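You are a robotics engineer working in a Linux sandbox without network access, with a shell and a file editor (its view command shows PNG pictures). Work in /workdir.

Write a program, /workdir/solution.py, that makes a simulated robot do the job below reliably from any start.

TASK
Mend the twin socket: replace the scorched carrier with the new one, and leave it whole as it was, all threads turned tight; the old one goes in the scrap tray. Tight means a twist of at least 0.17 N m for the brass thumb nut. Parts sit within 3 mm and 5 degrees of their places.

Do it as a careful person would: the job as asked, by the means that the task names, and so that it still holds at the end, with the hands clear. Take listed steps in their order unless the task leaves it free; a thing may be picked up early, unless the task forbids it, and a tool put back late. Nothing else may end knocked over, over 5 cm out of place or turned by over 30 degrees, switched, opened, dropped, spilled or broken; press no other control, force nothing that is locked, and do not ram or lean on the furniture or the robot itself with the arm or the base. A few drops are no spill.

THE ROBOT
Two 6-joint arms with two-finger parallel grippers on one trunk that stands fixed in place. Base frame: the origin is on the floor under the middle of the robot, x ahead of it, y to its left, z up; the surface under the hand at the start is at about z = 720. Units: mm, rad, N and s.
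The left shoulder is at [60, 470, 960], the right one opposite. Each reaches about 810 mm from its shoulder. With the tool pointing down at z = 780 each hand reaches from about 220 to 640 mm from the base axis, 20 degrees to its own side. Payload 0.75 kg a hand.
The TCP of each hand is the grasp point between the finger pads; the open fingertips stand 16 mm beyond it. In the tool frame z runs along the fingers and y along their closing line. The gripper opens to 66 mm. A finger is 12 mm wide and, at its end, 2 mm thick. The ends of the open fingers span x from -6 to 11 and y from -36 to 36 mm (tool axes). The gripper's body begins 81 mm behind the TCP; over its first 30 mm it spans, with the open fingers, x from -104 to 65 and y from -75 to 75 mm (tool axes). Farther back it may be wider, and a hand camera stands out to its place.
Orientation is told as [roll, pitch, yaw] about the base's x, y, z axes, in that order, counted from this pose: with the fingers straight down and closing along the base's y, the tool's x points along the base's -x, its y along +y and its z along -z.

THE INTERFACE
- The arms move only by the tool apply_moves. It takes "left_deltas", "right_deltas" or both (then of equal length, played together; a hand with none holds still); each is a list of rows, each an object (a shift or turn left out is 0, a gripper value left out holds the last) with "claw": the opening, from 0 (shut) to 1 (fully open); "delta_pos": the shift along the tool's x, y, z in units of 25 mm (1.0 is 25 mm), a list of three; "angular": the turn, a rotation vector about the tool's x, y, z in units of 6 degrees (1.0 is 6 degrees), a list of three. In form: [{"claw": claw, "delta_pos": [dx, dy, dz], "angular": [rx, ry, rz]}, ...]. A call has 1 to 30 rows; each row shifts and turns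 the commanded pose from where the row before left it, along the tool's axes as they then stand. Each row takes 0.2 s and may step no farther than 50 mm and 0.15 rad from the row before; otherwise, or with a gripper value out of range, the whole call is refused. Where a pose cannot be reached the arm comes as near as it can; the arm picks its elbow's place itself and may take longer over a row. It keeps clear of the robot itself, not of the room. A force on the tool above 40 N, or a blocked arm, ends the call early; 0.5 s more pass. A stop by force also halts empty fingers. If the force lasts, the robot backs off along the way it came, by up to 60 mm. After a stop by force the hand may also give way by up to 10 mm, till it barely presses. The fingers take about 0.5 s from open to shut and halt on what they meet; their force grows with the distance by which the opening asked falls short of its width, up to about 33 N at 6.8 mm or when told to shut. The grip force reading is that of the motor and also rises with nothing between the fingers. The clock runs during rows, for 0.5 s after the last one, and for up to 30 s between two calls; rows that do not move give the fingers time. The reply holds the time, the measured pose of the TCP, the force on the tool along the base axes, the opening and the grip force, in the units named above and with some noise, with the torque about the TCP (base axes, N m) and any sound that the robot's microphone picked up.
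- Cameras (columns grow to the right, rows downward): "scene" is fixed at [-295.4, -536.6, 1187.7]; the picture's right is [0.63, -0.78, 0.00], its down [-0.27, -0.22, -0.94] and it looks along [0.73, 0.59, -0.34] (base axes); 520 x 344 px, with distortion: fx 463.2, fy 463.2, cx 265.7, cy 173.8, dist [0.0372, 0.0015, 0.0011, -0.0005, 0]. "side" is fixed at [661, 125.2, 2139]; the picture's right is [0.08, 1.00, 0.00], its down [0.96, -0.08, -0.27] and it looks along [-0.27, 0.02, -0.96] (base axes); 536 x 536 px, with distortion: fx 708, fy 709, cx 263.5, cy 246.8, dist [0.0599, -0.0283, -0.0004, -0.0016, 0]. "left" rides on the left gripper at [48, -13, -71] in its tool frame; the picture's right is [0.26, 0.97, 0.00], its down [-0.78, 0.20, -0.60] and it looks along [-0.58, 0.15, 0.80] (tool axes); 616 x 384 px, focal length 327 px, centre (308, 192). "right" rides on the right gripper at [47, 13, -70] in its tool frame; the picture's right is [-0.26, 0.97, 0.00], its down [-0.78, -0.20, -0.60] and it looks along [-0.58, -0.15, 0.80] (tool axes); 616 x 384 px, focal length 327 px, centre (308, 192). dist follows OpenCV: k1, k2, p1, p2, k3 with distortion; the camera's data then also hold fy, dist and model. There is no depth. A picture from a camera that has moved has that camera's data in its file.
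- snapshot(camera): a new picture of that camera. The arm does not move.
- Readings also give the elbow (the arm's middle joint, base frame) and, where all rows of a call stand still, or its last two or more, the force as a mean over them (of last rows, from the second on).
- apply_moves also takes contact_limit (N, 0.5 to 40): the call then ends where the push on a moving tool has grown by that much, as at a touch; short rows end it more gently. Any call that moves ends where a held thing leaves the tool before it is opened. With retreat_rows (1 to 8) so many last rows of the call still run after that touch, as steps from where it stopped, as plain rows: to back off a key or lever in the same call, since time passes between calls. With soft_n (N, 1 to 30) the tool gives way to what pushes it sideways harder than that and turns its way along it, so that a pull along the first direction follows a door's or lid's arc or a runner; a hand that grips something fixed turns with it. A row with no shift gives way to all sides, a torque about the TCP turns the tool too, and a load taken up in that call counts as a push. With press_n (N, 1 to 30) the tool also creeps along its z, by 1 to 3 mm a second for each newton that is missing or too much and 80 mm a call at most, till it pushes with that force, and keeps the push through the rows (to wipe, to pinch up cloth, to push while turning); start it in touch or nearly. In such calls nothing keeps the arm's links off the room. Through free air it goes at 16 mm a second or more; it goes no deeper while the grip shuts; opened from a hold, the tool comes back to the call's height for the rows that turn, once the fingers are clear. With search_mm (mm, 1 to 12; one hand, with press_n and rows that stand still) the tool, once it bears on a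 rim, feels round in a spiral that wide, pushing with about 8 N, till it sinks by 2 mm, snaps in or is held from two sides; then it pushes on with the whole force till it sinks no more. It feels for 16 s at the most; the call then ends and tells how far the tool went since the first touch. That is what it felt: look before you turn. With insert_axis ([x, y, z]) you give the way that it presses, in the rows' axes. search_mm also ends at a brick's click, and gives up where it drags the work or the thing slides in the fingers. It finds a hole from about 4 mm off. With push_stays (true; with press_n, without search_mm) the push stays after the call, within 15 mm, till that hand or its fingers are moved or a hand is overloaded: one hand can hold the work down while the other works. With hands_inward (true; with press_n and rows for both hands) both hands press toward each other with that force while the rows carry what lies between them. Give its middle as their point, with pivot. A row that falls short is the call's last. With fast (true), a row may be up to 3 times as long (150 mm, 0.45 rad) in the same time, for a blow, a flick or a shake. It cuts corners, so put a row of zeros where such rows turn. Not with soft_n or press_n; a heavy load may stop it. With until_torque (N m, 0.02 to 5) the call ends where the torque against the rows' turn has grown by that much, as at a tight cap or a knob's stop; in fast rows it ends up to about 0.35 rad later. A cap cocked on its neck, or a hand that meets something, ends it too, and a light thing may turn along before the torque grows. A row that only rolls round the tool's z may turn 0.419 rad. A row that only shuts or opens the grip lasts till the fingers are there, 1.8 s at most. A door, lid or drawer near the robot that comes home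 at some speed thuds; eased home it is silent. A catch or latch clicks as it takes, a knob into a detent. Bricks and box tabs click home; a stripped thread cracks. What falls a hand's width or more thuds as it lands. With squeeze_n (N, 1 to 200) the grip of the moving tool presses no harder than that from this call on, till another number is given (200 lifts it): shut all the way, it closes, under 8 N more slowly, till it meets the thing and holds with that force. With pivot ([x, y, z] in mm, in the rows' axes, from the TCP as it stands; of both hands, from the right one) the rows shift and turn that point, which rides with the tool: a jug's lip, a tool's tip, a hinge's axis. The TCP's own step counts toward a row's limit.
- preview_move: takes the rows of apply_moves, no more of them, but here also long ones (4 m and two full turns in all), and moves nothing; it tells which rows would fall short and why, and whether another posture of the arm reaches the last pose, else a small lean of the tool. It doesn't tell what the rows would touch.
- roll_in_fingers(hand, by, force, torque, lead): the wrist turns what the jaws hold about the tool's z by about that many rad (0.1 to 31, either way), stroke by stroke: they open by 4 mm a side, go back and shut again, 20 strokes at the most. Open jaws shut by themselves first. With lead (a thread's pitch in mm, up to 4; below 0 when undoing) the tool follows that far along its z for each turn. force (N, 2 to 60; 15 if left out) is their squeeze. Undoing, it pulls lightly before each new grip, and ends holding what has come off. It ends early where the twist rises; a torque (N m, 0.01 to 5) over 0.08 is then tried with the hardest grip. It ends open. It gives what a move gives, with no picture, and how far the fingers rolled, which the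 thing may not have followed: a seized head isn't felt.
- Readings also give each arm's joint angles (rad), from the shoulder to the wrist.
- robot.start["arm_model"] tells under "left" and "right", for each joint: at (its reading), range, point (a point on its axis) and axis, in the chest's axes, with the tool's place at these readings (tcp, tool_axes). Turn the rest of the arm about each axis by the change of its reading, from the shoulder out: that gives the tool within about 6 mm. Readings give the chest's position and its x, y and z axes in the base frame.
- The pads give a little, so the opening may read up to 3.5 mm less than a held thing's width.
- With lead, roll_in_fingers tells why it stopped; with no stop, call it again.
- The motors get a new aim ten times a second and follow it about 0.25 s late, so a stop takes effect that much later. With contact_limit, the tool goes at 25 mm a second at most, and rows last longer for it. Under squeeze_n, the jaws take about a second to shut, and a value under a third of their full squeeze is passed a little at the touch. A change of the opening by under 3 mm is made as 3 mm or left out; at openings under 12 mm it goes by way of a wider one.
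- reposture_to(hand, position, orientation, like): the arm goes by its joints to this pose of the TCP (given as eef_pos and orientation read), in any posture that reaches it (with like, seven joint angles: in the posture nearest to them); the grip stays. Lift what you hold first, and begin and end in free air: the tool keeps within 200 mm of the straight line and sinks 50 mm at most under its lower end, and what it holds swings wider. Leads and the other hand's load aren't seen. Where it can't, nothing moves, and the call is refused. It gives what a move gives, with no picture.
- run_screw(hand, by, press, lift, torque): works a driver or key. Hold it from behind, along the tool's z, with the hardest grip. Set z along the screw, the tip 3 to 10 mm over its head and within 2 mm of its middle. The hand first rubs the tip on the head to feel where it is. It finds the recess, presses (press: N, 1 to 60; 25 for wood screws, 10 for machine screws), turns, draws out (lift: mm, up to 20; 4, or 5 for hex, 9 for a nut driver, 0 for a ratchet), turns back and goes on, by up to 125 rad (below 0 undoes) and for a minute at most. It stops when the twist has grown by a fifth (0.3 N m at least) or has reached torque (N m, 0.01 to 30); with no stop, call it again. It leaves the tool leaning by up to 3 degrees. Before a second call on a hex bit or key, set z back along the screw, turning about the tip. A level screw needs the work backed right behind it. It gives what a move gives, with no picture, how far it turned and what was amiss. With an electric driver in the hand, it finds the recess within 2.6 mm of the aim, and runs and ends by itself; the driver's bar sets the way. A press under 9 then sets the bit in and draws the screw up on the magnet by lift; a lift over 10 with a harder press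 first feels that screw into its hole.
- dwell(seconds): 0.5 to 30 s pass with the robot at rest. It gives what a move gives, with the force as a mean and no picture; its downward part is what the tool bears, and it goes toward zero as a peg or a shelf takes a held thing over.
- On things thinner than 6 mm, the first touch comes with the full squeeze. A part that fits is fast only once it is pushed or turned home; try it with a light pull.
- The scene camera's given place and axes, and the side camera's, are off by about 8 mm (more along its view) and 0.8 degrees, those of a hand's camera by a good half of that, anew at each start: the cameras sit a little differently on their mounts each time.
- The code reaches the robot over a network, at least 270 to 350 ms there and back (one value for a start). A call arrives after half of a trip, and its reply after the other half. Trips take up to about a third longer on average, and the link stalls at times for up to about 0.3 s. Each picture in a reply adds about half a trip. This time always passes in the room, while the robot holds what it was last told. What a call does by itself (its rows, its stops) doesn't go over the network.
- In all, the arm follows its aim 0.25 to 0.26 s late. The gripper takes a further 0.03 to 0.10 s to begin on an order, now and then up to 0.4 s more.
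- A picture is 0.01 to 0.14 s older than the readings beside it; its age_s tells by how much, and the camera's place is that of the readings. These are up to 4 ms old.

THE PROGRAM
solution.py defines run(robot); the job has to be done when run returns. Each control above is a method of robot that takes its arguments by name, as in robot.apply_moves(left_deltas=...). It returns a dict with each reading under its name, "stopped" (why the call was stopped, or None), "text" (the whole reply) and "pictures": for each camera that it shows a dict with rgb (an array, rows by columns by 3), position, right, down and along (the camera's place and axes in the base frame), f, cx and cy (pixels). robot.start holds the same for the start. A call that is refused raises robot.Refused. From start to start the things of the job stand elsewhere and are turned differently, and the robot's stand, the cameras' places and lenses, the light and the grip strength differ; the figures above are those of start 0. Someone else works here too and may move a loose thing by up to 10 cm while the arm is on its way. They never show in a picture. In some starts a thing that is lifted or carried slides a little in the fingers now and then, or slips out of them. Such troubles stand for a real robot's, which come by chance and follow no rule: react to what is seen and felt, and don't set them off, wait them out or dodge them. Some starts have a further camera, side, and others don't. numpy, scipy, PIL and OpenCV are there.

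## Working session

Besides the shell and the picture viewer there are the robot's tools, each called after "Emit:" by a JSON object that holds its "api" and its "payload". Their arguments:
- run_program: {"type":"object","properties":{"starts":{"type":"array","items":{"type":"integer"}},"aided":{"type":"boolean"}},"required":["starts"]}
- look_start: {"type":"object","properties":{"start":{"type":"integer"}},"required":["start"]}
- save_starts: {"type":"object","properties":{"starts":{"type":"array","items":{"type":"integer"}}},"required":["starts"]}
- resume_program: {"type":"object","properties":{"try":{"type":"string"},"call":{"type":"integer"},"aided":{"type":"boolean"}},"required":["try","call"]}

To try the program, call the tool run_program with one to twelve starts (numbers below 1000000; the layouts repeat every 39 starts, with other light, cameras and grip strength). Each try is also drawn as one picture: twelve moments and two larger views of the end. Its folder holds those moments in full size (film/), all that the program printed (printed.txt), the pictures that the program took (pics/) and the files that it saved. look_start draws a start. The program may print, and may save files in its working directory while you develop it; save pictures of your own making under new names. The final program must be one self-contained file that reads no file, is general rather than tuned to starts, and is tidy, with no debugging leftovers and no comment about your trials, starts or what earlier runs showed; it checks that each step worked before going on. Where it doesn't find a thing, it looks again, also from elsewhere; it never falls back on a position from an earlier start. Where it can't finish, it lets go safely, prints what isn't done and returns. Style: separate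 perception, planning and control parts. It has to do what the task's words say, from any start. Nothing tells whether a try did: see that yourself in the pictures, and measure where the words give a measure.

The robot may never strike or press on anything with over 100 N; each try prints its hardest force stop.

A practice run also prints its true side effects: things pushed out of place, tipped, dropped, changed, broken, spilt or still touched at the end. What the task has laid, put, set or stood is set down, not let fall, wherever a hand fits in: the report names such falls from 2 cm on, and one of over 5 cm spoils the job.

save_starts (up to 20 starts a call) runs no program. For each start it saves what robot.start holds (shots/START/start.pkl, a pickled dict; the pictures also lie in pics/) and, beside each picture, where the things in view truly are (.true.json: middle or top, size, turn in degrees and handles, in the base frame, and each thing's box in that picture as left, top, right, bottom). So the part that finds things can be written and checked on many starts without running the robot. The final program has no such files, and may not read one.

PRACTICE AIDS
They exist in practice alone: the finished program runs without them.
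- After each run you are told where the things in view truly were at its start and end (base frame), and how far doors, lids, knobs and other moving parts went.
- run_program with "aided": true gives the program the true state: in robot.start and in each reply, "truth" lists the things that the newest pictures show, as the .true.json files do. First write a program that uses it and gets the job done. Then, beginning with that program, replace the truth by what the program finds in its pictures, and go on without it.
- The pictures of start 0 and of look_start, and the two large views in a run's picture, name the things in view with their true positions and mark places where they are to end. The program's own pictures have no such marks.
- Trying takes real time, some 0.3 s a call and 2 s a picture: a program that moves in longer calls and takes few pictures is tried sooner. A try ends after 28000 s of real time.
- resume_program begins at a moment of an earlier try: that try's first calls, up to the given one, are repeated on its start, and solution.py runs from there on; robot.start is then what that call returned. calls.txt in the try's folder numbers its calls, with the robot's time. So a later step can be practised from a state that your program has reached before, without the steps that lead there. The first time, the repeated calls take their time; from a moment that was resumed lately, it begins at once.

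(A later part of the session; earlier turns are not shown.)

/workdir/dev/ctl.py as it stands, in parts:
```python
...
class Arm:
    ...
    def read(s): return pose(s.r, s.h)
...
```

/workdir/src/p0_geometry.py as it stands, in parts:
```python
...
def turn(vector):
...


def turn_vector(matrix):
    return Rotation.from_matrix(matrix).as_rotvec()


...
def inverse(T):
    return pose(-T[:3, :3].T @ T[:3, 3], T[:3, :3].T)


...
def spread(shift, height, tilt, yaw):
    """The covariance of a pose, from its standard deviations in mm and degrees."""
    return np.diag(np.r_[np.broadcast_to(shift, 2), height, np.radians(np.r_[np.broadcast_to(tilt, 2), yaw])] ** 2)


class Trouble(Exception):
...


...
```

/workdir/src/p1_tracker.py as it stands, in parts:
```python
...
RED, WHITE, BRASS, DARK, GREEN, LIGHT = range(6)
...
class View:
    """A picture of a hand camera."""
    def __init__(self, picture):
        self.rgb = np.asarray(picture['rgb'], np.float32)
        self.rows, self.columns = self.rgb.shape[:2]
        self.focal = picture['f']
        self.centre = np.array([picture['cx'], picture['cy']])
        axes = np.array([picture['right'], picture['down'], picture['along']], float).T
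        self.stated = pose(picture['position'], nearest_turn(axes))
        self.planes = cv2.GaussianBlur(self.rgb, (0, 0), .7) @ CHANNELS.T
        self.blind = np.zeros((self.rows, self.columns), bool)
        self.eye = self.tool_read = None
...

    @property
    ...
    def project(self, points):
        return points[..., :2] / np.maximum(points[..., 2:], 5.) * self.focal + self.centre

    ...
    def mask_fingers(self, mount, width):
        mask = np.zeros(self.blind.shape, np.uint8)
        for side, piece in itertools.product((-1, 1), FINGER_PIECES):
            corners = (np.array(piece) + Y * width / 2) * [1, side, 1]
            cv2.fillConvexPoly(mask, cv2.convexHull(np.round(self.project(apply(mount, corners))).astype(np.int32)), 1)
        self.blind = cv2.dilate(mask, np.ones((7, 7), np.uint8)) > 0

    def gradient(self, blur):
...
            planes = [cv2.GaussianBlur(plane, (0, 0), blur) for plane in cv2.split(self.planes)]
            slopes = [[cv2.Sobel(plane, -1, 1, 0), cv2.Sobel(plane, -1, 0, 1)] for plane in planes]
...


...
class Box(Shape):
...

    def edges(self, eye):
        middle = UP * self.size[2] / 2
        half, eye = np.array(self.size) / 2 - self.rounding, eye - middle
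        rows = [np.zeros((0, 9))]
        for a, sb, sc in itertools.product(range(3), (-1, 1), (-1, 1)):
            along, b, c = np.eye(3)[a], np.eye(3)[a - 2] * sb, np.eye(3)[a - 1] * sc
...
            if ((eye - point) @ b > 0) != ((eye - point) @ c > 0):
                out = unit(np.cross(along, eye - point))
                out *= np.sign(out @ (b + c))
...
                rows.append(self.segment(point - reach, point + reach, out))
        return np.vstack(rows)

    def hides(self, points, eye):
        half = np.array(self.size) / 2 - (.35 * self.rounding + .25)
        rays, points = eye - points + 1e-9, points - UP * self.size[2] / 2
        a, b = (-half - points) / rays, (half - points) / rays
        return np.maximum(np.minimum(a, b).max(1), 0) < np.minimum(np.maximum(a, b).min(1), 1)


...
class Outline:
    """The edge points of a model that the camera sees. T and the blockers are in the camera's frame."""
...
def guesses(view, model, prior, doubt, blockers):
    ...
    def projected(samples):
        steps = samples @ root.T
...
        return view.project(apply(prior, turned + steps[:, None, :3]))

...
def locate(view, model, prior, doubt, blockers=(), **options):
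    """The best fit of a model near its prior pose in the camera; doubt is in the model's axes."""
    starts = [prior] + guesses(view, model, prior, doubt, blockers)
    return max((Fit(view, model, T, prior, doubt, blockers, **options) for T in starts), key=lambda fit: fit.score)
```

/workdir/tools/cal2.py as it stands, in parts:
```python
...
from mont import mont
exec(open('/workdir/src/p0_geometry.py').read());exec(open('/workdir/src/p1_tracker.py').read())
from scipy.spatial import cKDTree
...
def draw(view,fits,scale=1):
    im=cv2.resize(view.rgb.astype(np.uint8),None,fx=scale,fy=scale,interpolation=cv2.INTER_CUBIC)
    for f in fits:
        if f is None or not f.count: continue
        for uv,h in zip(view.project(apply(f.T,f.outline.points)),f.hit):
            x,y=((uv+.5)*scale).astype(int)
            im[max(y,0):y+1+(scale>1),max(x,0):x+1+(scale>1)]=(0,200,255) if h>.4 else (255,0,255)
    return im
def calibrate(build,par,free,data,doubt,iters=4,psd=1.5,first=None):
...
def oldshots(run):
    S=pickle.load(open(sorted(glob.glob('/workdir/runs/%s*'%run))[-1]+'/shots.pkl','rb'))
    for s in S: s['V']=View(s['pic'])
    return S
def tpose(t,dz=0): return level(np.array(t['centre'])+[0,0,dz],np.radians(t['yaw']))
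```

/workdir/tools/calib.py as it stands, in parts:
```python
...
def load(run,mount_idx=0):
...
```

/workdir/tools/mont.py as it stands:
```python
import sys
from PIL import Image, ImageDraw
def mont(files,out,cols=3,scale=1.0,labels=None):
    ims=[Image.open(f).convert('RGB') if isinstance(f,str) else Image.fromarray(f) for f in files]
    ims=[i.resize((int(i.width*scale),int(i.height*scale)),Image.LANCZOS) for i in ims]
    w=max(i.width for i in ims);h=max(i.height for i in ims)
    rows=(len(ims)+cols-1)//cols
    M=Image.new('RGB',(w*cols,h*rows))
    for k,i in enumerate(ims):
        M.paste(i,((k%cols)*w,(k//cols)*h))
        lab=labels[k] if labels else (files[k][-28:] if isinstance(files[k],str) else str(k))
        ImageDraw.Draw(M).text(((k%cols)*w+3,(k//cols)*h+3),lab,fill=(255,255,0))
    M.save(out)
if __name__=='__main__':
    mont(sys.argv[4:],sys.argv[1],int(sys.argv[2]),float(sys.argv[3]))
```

View /tmp/m.png

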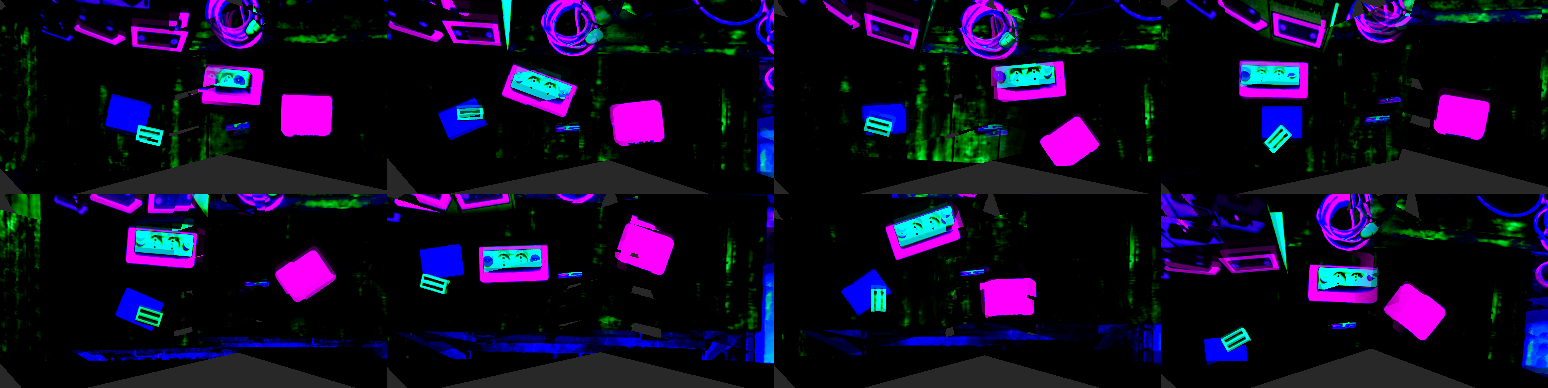

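```bash
cd /workdir/src && stat -c '%y %n' ../runs/014_*/calls.txt | sort && python3 - <<'EOF'
s=open('p0_geometry.py').read()
s=s.replace("""    return Rotation.from_rotvec(vector).as_matrix()
""","""    return cv2.Rodrigues(np.array(vector, float))[0]
""").replace("""    return Rotation.from_matrix(matrix).as_rotvec()
""","""    return Rotation.from_matrix(matrix).as_rotvec()
""").replace("distance_transform_edt, ","").replace("from scipy.spatial import ConvexHull\n","")
s=s.replace('''    """A step did not work."""
''','''    """A step did not work, but may when tried again."""


class DeadEnd(Exception):
    """The job cannot go on."""
''')
open('p0_geometry.py','w').write(s)
s=open('p1_tracker.py').read()
s=s.replace("turned = np.einsum('kij,nj->kni', turn(steps[:, 3:]), points)","turned = np.einsum('kij,nj->kni', Rotation.from_rotvec(steps[:, 3:]).as_matrix(), points)")
s=s.replace('''    """Stands on its origin; its edges are rounded."""
    solid, rounding = True, 0.
''','''    """Stands on its origin. Its edges are rounded, the upright ones by 'corner' more."""
    solid, rounding, corner = True, 0., 0.
''')
s=s.replace("""            point = (b + c) * half
""","""            extra = self.corner * (a == 2)
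            point = (b + c) * (half - extra)
""").replace("""                point, reach = middle + point + out * self.rounding, along * (half[a] - .7)
""","""                point = middle + point + out * (self.rounding + extra)
                reach = along * (half[a] - .7 - self.corner + extra)
""")
s=s.replace("""        self._""","""        self._""")
s=s.replace("""        self.eye = self.tool_read = None
""","""        self.eye = self.tool_read = None
        self.gradients = {}
""").replace("""        planes = [cv2.GaussianBlur(plane, (0, 0), blur) for plane in cv2.split(self.planes)]
        slopes = [[cv2.Sobel(plane, -1, 1, 0), cv2.Sobel(plane, -1, 0, 1)] for plane in planes]
        return np.array(slopes).transpose(0, 2, 3, 1) * (blur / 8)
""","""        if blur not in self.gradients:
            planes = [cv2.GaussianBlur(plane, (0, 0), blur) for plane in cv2.split(self.planes)]
            slopes = [[cv2.Sobel(plane, -1, 1, 0), cv2.Sobel(plane, -1, 0, 1)] for plane in planes]
            self.gradients[blur] = (np.array(slopes).transpose(0, 2, 3, 1) * (blur / 8)).astype(np.float16)
        return self.gradients[blur]
""")
open('p1_tracker.py','w').write(s)
EOF
cd /workdir && cat > /tmp/a.py <<'EOF'
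exec(open('/workdir/tools/cal2.py').read());exec(open('/workdir/src/p2_scene.py').read())
ALL=pickle.load(open('/workdir/tools/layouts.pkl','rb'))
def tray(p): return [Box(size=(p['L'],p['W'],p['H']),rounding=p['r'],corner=p['c'],channel=RED,step=4.,solid=False)]
P=dict(L=140,W=110,H=28,r=1,c=10)
data=[]
for s in [0, 2, 4, 9, 14, 18, 19, 25]:
    for d in pickle.load(open('/workdir/runs/014_start%d/shots.pkl'%s,'rb')):
        V=View(d['pic']);V.mask_fingers(d['tool'],66);T=inverse(d['cam'])@tpose(ALL[s]['scrap tray'],-14)
        if len(Outline(V,tray(P),T).points)>70:
            f=locate(V,tray(P),T,spread(14,4,2,3))
            if f.share>.6: data.append(dict(V=V,T=f.T))
S13=oldshots('013')
for s in S13[2:3]:
    s['V'].mask_fingers(s['tool'],66);data.append(dict(V=s['V'],prior=inverse(s['cam'])@tpose(ALL[7]['scrap tray'],-14)))
calibrate(tray,P,['W','H','r','c'],data,spread(5,4,2,3),iters=5,psd=3)
ims=[]
for d in data[-6:]:
    c=d['V'].project(d['T'][:3,3]).astype(int);im=np.pad(draw(d['V'],[d['fit']],2),((200,200),(200,200),(0,0)));ims.append(im[2*c[1]:2*c[1]+400,2*c[0]:2*c[0]+400])
mont(ims,'/tmp/m.png',3,1,['']*9)
EOF
python3 /tmp/a.py
```

```text
1970-01-01 00:00:00.000000000 +0000 ../runs/014_start0/calls.txt
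1970-01-01 00:00:00.000000000 +0000 ../runs/014_start14/calls.txt
1970-01-01 00:00:00.000000000 +0000 ../runs/014_start18/calls.txt
1970-01-01 00:00:00.000000000 +0000 ../runs/014_start19/calls.txt
1970-01-01 00:00:00.000000000 +0000 ../runs/014_start2/calls.txt
1970-01-01 00:00:00.000000000 +0000 ../runs/014_start25/calls.txt
1970-01-01 00:00:00.000000000 +0000 ../runs/014_start4/calls.txt
1970-01-01 00:00:00.000000000 +0000 ../runs/014_start9/calls.txt
{'W': (107.43, 0.45), 'H': (24.63, 1.72), 'r': (1.47, 1.75), 'c': (4.05, 1.25)}
share [0.94 0.97 0.9  0.87 0.94 0.89 0.95 0.96 0.91 0.92 0.9 ]
```

View /tmp/m.png

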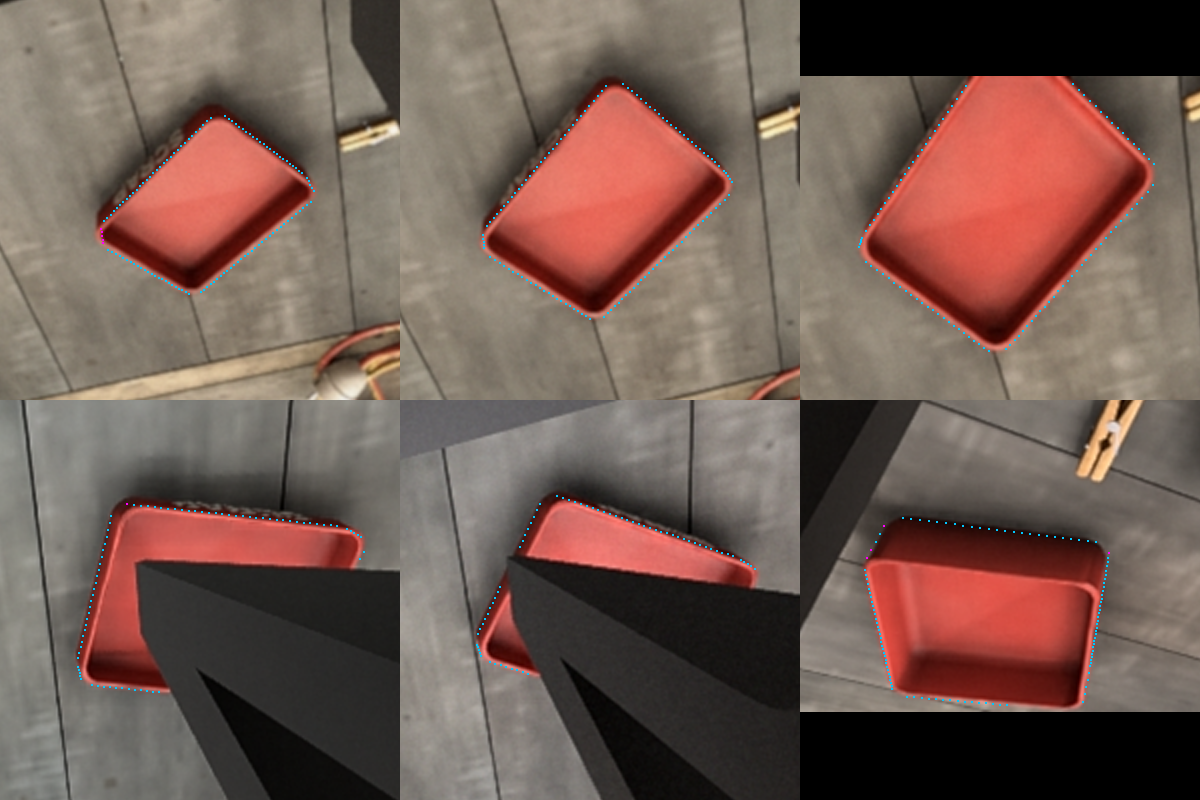

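```bash
cd /workdir && ls -la . src dev tools runs && wc -l src/* dev/*.py && cat src/p0_geometry.py
```

```text
.:
total 88
drwxr-xr-x  9 agent agent  4096 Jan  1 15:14 .
drwxr-xr-x 22 root  root   4096 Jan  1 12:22 ..
drwxr-xr-x  3 agent agent  4096 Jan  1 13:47 dev
drwxr-xr-x  2 agent agent  4096 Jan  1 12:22 pics
drwxr-xr-x 21 agent agent  4096 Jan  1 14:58 runs
drwxr-xr-x 41 agent agent  4096 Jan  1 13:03 shots
-rw-r--r--  1 agent agent   596 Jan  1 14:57 solution.py
drwxr-xr-x  2 agent agent  4096 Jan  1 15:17 src
drwxr-xr-x  3 agent agent  4096 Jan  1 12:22 start0
-rw-r--r--  1 agent agent 46012 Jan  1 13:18 summ.txt
drwxr-xr-x  2 agent agent  4096 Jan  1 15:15 tools

dev:
total 48
drwxr-xr-x 3 agent agent  4096 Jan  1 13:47 .
drwxr-xr-x 9 agent agent  4096 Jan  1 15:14 ..
drwxr-xr-x 2 agent agent  4096 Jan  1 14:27 __pycache__
-rw-r--r-- 1 agent agent  1975 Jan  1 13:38 arm0.py
-rw-r--r-- 1 agent agent  7487 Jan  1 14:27 ctl.py
-rw-r--r-- 1 agent agent  1716 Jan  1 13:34 kin.py
-rw-r--r-- 1 agent agent  1748 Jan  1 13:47 models.py
-rw-r--r-- 1 agent agent 13103 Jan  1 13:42 vis.py

runs:
total 84
drwxr-xr-x 21 agent agent 4096 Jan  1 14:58 .
drwxr-xr-x  9 agent agent 4096 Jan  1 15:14 ..
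drwxr-xr-x  4 agent agent 4096 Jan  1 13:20 003_start0
drwxr-xr-x  4 agent agent 4096 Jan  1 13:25 004_start0
drwxr-xr-x  4 agent agent 4096 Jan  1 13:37 005_start0
drwxr-xr-x  4 agent agent 4096 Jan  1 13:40 006_start7
drwxr-xr-x  4 agent agent 4096 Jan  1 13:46 007_start7
drwxr-xr-x  4 agent agent 4096 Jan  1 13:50 008_start7
drwxr-xr-x  4 agent agent 4096 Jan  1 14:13 009_start7
drwxr-xr-x  4 agent agent 4096 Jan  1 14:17 010_start7
drwxr-xr-x  4 agent agent 4096 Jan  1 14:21 011_start7
drwxr-xr-x  4 agent agent 4096 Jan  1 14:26 012_start7
drwxr-xr-x  4 agent agent 4096 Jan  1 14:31 013_start7
drwxr-xr-x  4 agent agent 4096 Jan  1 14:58 014_start0
drwxr-xr-x  4 agent agent 4096 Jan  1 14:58 014_start14
drwxr-xr-x  4 agent agent 4096 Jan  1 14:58 014_start18
drwxr-xr-x  4 agent agent 4096 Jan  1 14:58 014_start19
drwxr-xr-x  4 agent agent 4096 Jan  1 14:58 014_start2
drwxr-xr-x  4 agent agent 4096 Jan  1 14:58 014_start25
drwxr-xr-x  4 agent agent 4096 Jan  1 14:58 014_start4
drwxr-xr-x  4 agent agent 4096 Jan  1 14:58 014_start9

src:
total 44
drwxr-xr-x 2 agent agent  4096 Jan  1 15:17 .
drwxr-xr-x 9 agent agent  4096 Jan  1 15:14 ..
-rw-r--r-- 1 agent agent  2457 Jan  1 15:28 p0_geometry.py
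-rw-r--r-- 1 agent agent 13881 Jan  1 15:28 p1_tracker.py
-rw-r--r-- 1 agent agent 14978 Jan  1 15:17 p2_scene.py

tools:
total 108
drwxr-xr-x 2 agent agent  4096 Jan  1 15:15 .
drwxr-xr-x 9 agent agent  4096 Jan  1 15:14 ..
-rw-r--r-- 1 agent agent  2906 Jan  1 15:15 cal2.py
-rw-r--r-- 1 agent agent  2536 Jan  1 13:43 calib.py
-rw-r--r-- 1 agent agent 69926 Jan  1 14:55 layouts.pkl
-rw-r--r-- 1 agent agent   777 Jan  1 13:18 mont.py
-rw-r--r-- 1 agent agent   748 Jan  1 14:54 ortho.py
-rw-r--r-- 1 agent agent  1062 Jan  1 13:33 reach.py
-rw-r--r-- 1 agent agent   501 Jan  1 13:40 show.py
-rw-r--r-- 1 agent agent   688 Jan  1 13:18 summ.py
  102 src/p0_geometry.py
  275 src/p1_tracker.py
  316 src/p2_scene.py
   43 dev/arm0.py
  146 dev/ctl.py
   40 dev/kin.py
   28 dev/models.py
  255 dev/vis.py
 1205 total
"""Mends the twin socket: swaps the scorched carrier for the new one and closes the socket again.

The program has five parts: geometry, perception, planning, control and the job itself.
Lengths are in mm, angles in rad, and poses are 4 x 4 matrices.
"""
import copy
import itertools

import cv2
import numpy as np
from scipy.ndimage import map_coordinates
from scipy.spatial.transform import Rotation

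# ======================================================================================
# Geometry
# ======================================================================================

TABLE = 720.
X, Y, UP = np.eye(3)
FINGERS_DOWN = np.diag([-1., 1., -1.])


def turn(vector):
    return cv2.Rodrigues(np.array(vector, float))[0]


def turn_vector(matrix):
    return Rotation.from_matrix(matrix).as_rotvec()


def nearest_turn(matrix):
    u, _, v = np.linalg.svd(matrix)
    return u @ v


def pose(position=(0, 0, 0), rotation=np.eye(3)):
    T = np.eye(4)
    T[:3, :3], T[:3, 3] = rotation, position
    return T


def level(position, yaw=0.):
    return pose(position, turn(UP * yaw))


def yaw_of(T):
    return np.arctan2(T[1, 0], T[0, 0])


def inverse(T):
    return pose(-T[:3, :3].T @ T[:3, 3], T[:3, :3].T)


def apply(T, points):
    return np.asarray(points) @ T[:3, :3].T + T[:3, 3]


def shifted(T, shift):
    return pose(T[:3, 3] + shift, T[:3, :3])


def gap(A, B):
    """The shift and the turn from A to B, in the base's axes."""
    return np.r_[B[:3, 3] - A[:3, 3], turn_vector(B[:3, :3] @ A[:3, :3].T)]


def stepped(T, step):
    """T moved by a shift and a turn in the base's axes."""
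    return pose(T[:3, 3] + step[:3], turn(step[3:]) @ T[:3, :3])


def offset(A, B):
    """The shift and the turn from A to B, in A's axes."""
    return gap(np.eye(4), inverse(A) @ B)


def nudged(T, step):
    """T moved by a shift and a turn in its own axes."""
    return T @ pose(step[:3], turn(step[3:]))


def norm(vector):
    return np.linalg.norm(vector, axis=-1)


def unit(vector):
    return vector / (norm(vector)[..., None] + 1e-12)


def spread(shift, height, tilt, yaw):
    """The covariance of a pose, from its standard deviations in mm and degrees."""
    return np.diag(np.r_[np.broadcast_to(shift, 2), height, np.radians(np.r_[np.broadcast_to(tilt, 2), yaw])] ** 2)


class Trouble(Exception):
    """A step did not work, but may when tried again."""


class DeadEnd(Exception):
    """The job cannot go on."""
```

```bash
cd /workdir && cat src/p1_tracker.py
```

```text
# ======================================================================================
# Perception: fitting the outline of a model to a hand camera's picture
# ======================================================================================

# Colour channels; a shape names the one in which it is brighter than its surroundings.
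RED, WHITE, BRASS, DARK, GREEN, LIGHT = range(6)
CHANNELS = np.array([[1, -1, 0], [0, 0, .6], [.25, .5, -.75], [-.2, -.2, -.2], [-1, 1, 0], [.2, .2, .2]], np.float32)

# Corners of convex pieces that cover one finger, with y counted from its pad.
FINGER_PIECES = [
    [(7.6, 0, 17.2), (7.6, 2.2, 17.2), (-2.3, 0, 16.4), (18.5, 24.3, -36), (-20.7, 5, -36), (-20, 24, -36), (15, 5, -36)],
    [(24, 0, -47), (24, 22, -47), (15, 32, -45), (-20, 32, -45), (-20, 3, -45), (20, 0, -55), (20, 30, -55)]]


class View:
    """A picture of a hand camera."""

    def __init__(self, picture):
        self.rgb = np.asarray(picture['rgb'], np.float32)
        self.rows, self.columns = self.rgb.shape[:2]
        self.focal = picture['f']
        self.centre = np.array([picture['cx'], picture['cy']])
        axes = np.array([picture['right'], picture['down'], picture['along']], float).T
        self.stated = pose(picture['position'], nearest_turn(axes))
        self.planes = cv2.GaussianBlur(self.rgb, (0, 0), .7) @ CHANNELS.T
        self.blind = np.zeros((self.rows, self.columns), bool)
        self.eye = self.tool_read = None
        self.gradients = {}

    @property
    def camera(self):
        """The camera's pose in the base frame, as far as it is known now."""
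        return self.eye.true(self.tool_read) @ inverse(self.eye.mount)

    def project(self, points):
        return points[..., :2] / np.maximum(points[..., 2:], 5.) * self.focal + self.centre

    def pixel(self, uv):
        return (np.clip(uv[..., 1] + .5, 0, self.rows - 1).astype(int),
                np.clip(uv[..., 0] + .5, 0, self.columns - 1).astype(int))

    def sees(self, uv, margin=3):
        inside = (uv > margin).all(-1) & (uv < np.array([self.columns, self.rows]) - 1 - margin).all(-1)
        return inside & ~self.blind[self.pixel(uv)]

    def mask_fingers(self, mount, width):
        mask = np.zeros(self.blind.shape, np.uint8)
        for side, piece in itertools.product((-1, 1), FINGER_PIECES):
            corners = (np.array(piece) + Y * width / 2) * [1, side, 1]
            cv2.fillConvexPoly(mask, cv2.convexHull(np.round(self.project(apply(mount, corners))).astype(np.int32)), 1)
        self.blind = cv2.dilate(mask, np.ones((7, 7), np.uint8)) > 0

    def gradient(self, blur):
        if blur not in self.gradients:
            planes = [cv2.GaussianBlur(plane, (0, 0), blur) for plane in cv2.split(self.planes)]
            slopes = [[cv2.Sobel(plane, -1, 1, 0), cv2.Sobel(plane, -1, 0, 1)] for plane in planes]
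            self.gradients[blur] = (np.array(slopes).transpose(0, 2, 3, 1) * (blur / 8)).astype(np.float16)
        return self.gradients[blur]


class Shape:
    """A piece of a model.

    edges(eye) gives rows of point, tangent and outward direction as seen from the eye;
    hides(points, eye) tells which points it covers. A shape that is 'sunk' into the one
    listed before it is not covered by that one.
    """
    channel, weight, step, solid, sunk = None, 1., 3., False, False

    def __init__(self, at=(0, 0, 0), **fields):
        self.at = at if np.shape(at) == (4, 4) else pose(at)
        self.__dict__.update(fields)

    def segment(self, a, b, out):
        a, b = np.asarray(a, float), np.asarray(b, float)
        count = max(2, int(norm(b - a) / self.step))
        points = a + (b - a) * ((np.arange(count) + .5) / count)[:, None]
        return np.c_[points, np.tile(np.r_[unit(b - a), out], (count, 1))]

    def circle(self, height=0.):
        count = max(10, int(2 * np.pi * abs(self.radius) / self.step))
        angles = (np.arange(count) + .5) * 2 * np.pi / count
        out = np.c_[np.cos(angles), np.sin(angles), 0 * angles]
        return np.c_[out * self.radius + UP * height, np.cross(UP, out), out]


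class Line(Shape):
    def edges(self, eye):
        return self.segment(self.a, self.b, self.out)


class Ring(Shape):
    """A round spot; with a radius below 0, a round gap in its channel."""

    def edges(self, eye):
        return self.circle()


class Box(Shape):
    """Stands on its origin. Its edges are rounded, the upright ones by 'corner' more."""
    solid, rounding, corner = True, 0., 0.

    def edges(self, eye):
        middle = UP * self.size[2] / 2
        half, eye = np.array(self.size) / 2 - self.rounding, eye - middle
        rows = [np.zeros((0, 9))]
        for a, sb, sc in itertools.product(range(3), (-1, 1), (-1, 1)):
            along, b, c = np.eye(3)[a], np.eye(3)[a - 2] * sb, np.eye(3)[a - 1] * sc
            extra = self.corner * (a == 2)
            point = (b + c) * (half - extra)
            if ((eye - point) @ b > 0) != ((eye - point) @ c > 0):
                out = unit(np.cross(along, eye - point))
                out *= np.sign(out @ (b + c))
                point = middle + point + out * (self.rounding + extra)
                reach = along * (half[a] - .7 - self.corner + extra)
                rows.append(self.segment(point - reach, point + reach, out))
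        return np.vstack(rows)

    def hides(self, points, eye):
        half = np.array(self.size) / 2 - (.35 * self.rounding + .25)
        rays, points = eye - points + 1e-9, points - UP * self.size[2] / 2
        a, b = (-half - points) / rays, (half - points) / rays
        return np.maximum(np.minimum(a, b).max(1), 0) < np.minimum(np.maximum(a, b).min(1), 1)


class Cylinder(Shape):
    """Stands on its origin."""
    solid = True

    def edges(self, eye):
        foot, top = self.circle(), self.circle(self.height)
        near = foot[:, 6:] @ eye > self.radius
        rows = [top[~near], foot[near]]
        if norm(eye[:2]) > 1.2 * self.radius:
            for side in (-1, 1):
                out = turn(UP * side * np.arccos(self.radius / norm(eye[:2]))) @ unit(eye * [1, 1, 0])
                rows.append(self.segment(out * self.radius, out * self.radius + UP * self.height, out))
        return np.vstack(rows)

    def hides(self, points, eye):
        rays = eye - points + 1e-9
        a, b = (.2 - points[:, 2]) / rays[:, 2], (self.height - .2 - points[:, 2]) / rays[:, 2]
        first, last = np.maximum(np.minimum(a, b), 0), np.minimum(np.maximum(a, b), 1)
        closest = np.clip(-(points * rays)[:, :2].sum(1) / norm(rays[:, :2]) ** 2, first, last)
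        return (first < last) & (norm((points + rays * closest[:, None])[:, :2]) < self.radius - .2)


def moved(shapes, T):
    return [type(shape)(**{**shape.__dict__, 'at': T @ shape.at}) for shape in shapes]


class Outline:
    """The edge points of a model that the camera sees. T and the blockers are in the camera's frame."""

    def __init__(self, view, model, T, blockers=(), margin=3):
        eye, rows = inverse(T)[:3, 3], [np.zeros((0, 13))]
        body = -1
        for index, shape in enumerate(model):
            body = body if shape.sunk else index
            if shape.channel is not None:
                edges, R = shape.edges(apply(inverse(shape.at), eye)), shape.at[:3, :3]
                rows.append(np.c_[apply(shape.at, edges[:, :3]), edges[:, 3:6] @ R.T, edges[:, 6:] @ R.T,
                                  np.tile([shape.channel, shape.weight, index, body], (len(edges), 1))])
        rows = np.vstack(rows)
        keep = (apply(T, rows[:, :3])[:, 2] > 15) & view.sees(view.project(apply(T, rows[:, :3])), margin)
        for index, shape in enumerate(list(model) + moved(blockers, inverse(T))):
            if shape.solid:
                local = inverse(shape.at)
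                keep &= ~shape.hides(apply(local, rows[:, :3]), apply(local, eye)) | (rows[:, 11:] == index).any(1)
        rows = rows[keep]
        self.points, self.channel, self.weight = rows[:, :3], rows[:, 9].astype(int), rows[:, 10]
        self.shape = rows[:, 11].astype(int)
        self.uv = view.project(apply(T, self.points))
        self.along = unit(view.project(apply(T, self.points + .1 * rows[:, 3:6])) - self.uv)
        normal = self.along[:, ::-1] * [-1, 1]
        outward = view.project(apply(T, self.points + .1 * rows[:, 6:9])) - self.uv
        self.normal = normal * np.sign((outward * normal).sum(1, keepdims=True) + 1e-12)

    def peaks(self, view, reach):
        """The offsets along each normal at which the picture has a fitting edge, and how clear each is."""
        steps = np.arange(-reach - 1.5, reach + 2.)
        profile = 0
        for side in (-1.2, 0, 1.2):
            uv = (self.uv + side * self.along)[:, None] + self.normal[:, None] * steps[:, None]
            index = [uv[..., 1], uv[..., 0], np.broadcast_to(self.channel[:, None], uv.shape[:2])]
            profile = profile + map_coordinates(view.planes, index, order=1, mode='nearest') / 3
        drop = profile[:, :-1] - profile[:, 1:]
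        a, b, c = drop[:, :-2], drop[:, 1:-1], drop[:, 2:]
        at = steps[1:-2] + .5 + np.clip(.5 * (a - c) / np.minimum(a - 2 * b + c, -1e-6), -.5, .5)
        seen = view.sees(self.uv[:, None] + self.normal[:, None] * at[..., None], 1)
        strength = np.where((b > a) & (b >= c) & (b > 0) & seen, b, 0)
        best = np.argsort(-strength, axis=1)[:, :3]
        at, strength = np.take_along_axis(at, best, 1), np.take_along_axis(strength, best, 1)
        return at, strength ** 2 / (strength ** 2 + 2.5 ** 2) * np.sqrt(strength / (strength[:, :1] + 1e-6))


class Fit:
    """A model's pose T in the camera, fitted to the picture's edges from a first guess.

    share is the part of the outline that lies on edges. info and pull are the curvature and
    the slope, at T, of the log likelihood that the picture gives.
    """

    def __init__(self, view, model, T, prior, doubt, blockers=(), swell=.6):
        self.T, self.share, self.count, self.score = T, 0., 0, -np.inf
        known = np.zeros((8, 8))
        known[:6, :6], known[6:, 6:] = np.linalg.inv(doubt), np.eye(2) / swell ** 2
        bloom = np.zeros(2)
        for scale in (5, 3, 1.8, 1.2, .9):
            outline = Outline(view, model, T, blockers)
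            if len(outline.points) < 8:
                return
            at, clear = outline.peaks(view, int(2.5 * scale + 2))
            blooms = np.c_[np.array([0, 1, 0, -1, 0, 1])[outline.channel], outline.channel == BRASS]
            weight = outline.weight / (4 * scale ** 2)
            for _ in range(3):
                points = apply(T, outline.points)
                miss = at - (((view.project(points) - outline.uv) * outline.normal).sum(1) + blooms @ bloom)[:, None]
                match = clear * np.exp(-.5 * (miss / scale) ** 2)
                match /= match.sum(1, keepdims=True) + .15
                across = outline.normal * view.focal / points[:, 2:]
                slope = np.c_[across, -(across * points[:, :2]).sum(1) / points[:, 2]] @ T[:3, :3]
                J = np.c_[slope, np.cross(outline.points, slope), blooms]
                H = (J.T * match.sum(1) * weight) @ J + known
                step = np.linalg.solve(H, J.T @ ((match * miss).sum(1) * weight) - known @ np.r_[offset(prior, T), bloom])
                T, bloom = nudged(T, step[:6]), bloom + step[6:]
        self.T, self.outline, self.count = T, outline, len(outline.points)
        self.hit = (clear * np.exp(-.5 * (miss / 1.2) ** 2)).max(1)
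        self.share = np.average(self.hit, weights=outline.weight)
        self.pull = known[:6, :6] @ offset(prior, T)
        self.doubt = np.linalg.inv(H)[:6, :6]
        self.info = np.linalg.inv(self.doubt) - known[:6, :6]
        self.score = (self.hit - .25) @ outline.weight - .5 * offset(prior, T) @ self.pull

    @property
    def good(self):
        return self.count >= 15 and self.share >= .5


def guesses(view, model, prior, doubt, blockers):
    """A few distinct poses near the prior whose outlines lie well on the picture's edges."""
    outline = Outline(view, model, prior, blockers, margin=-60)
    if len(outline.points) < 8:
        return []
    random = np.random.default_rng(0)
    some = random.permutation(len(outline.points))[:160]
    points, normal, root = outline.points[some], outline.normal[some], np.linalg.cholesky(doubt)

    def projected(samples):
        steps = samples @ root.T
        turned = np.einsum('kij,nj->kni', Rotation.from_rotvec(steps[:, 3:]).as_matrix(), points)
        return view.project(apply(prior, turned + steps[:, None, :3]))

    samples = random.normal(size=(2500, 6)) * random.uniform(.3, 1.4, (2500, 1))
    for blur, jitter in ((6, .3), (4, .18), (2.5, .1), (2.5, 0)):
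        uv = projected(samples)
        edge = np.maximum(-(view.gradient(blur)[(outline.channel[some], *view.pixel(uv))] * normal).sum(-1), 0)
        rating = ((edge / (edge + 6) - .12) * view.sees(uv, 1)) @ outline.weight[some] - .15 * (samples ** 2).sum(1)
        samples = samples[np.argsort(-rating)[:40]]
        if jitter:
            noise = random.normal(size=(800, 6)) * jitter * random.uniform(.2, 1, (800, 1))
            samples = np.r_[samples, np.repeat(samples, 20, 0) + noise]
    uv, chosen = projected(samples), []
    for index in range(len(samples)):
        if all(np.abs(((uv[index] - uv[other]) * normal).sum(1)).mean() > 2.5 for other in chosen):
            chosen.append(index)
    return [nudged(prior, root @ samples[index]) for index in chosen[:3]]


def locate(view, model, prior, doubt, blockers=(), **options):
    """The best fit of a model near its prior pose in the camera; doubt is in the model's axes."""
    starts = [prior] + guesses(view, model, prior, doubt, blockers)
    return max((Fit(view, model, T, prior, doubt, blockers, **options) for T in starts), key=lambda fit: fit.score)
```

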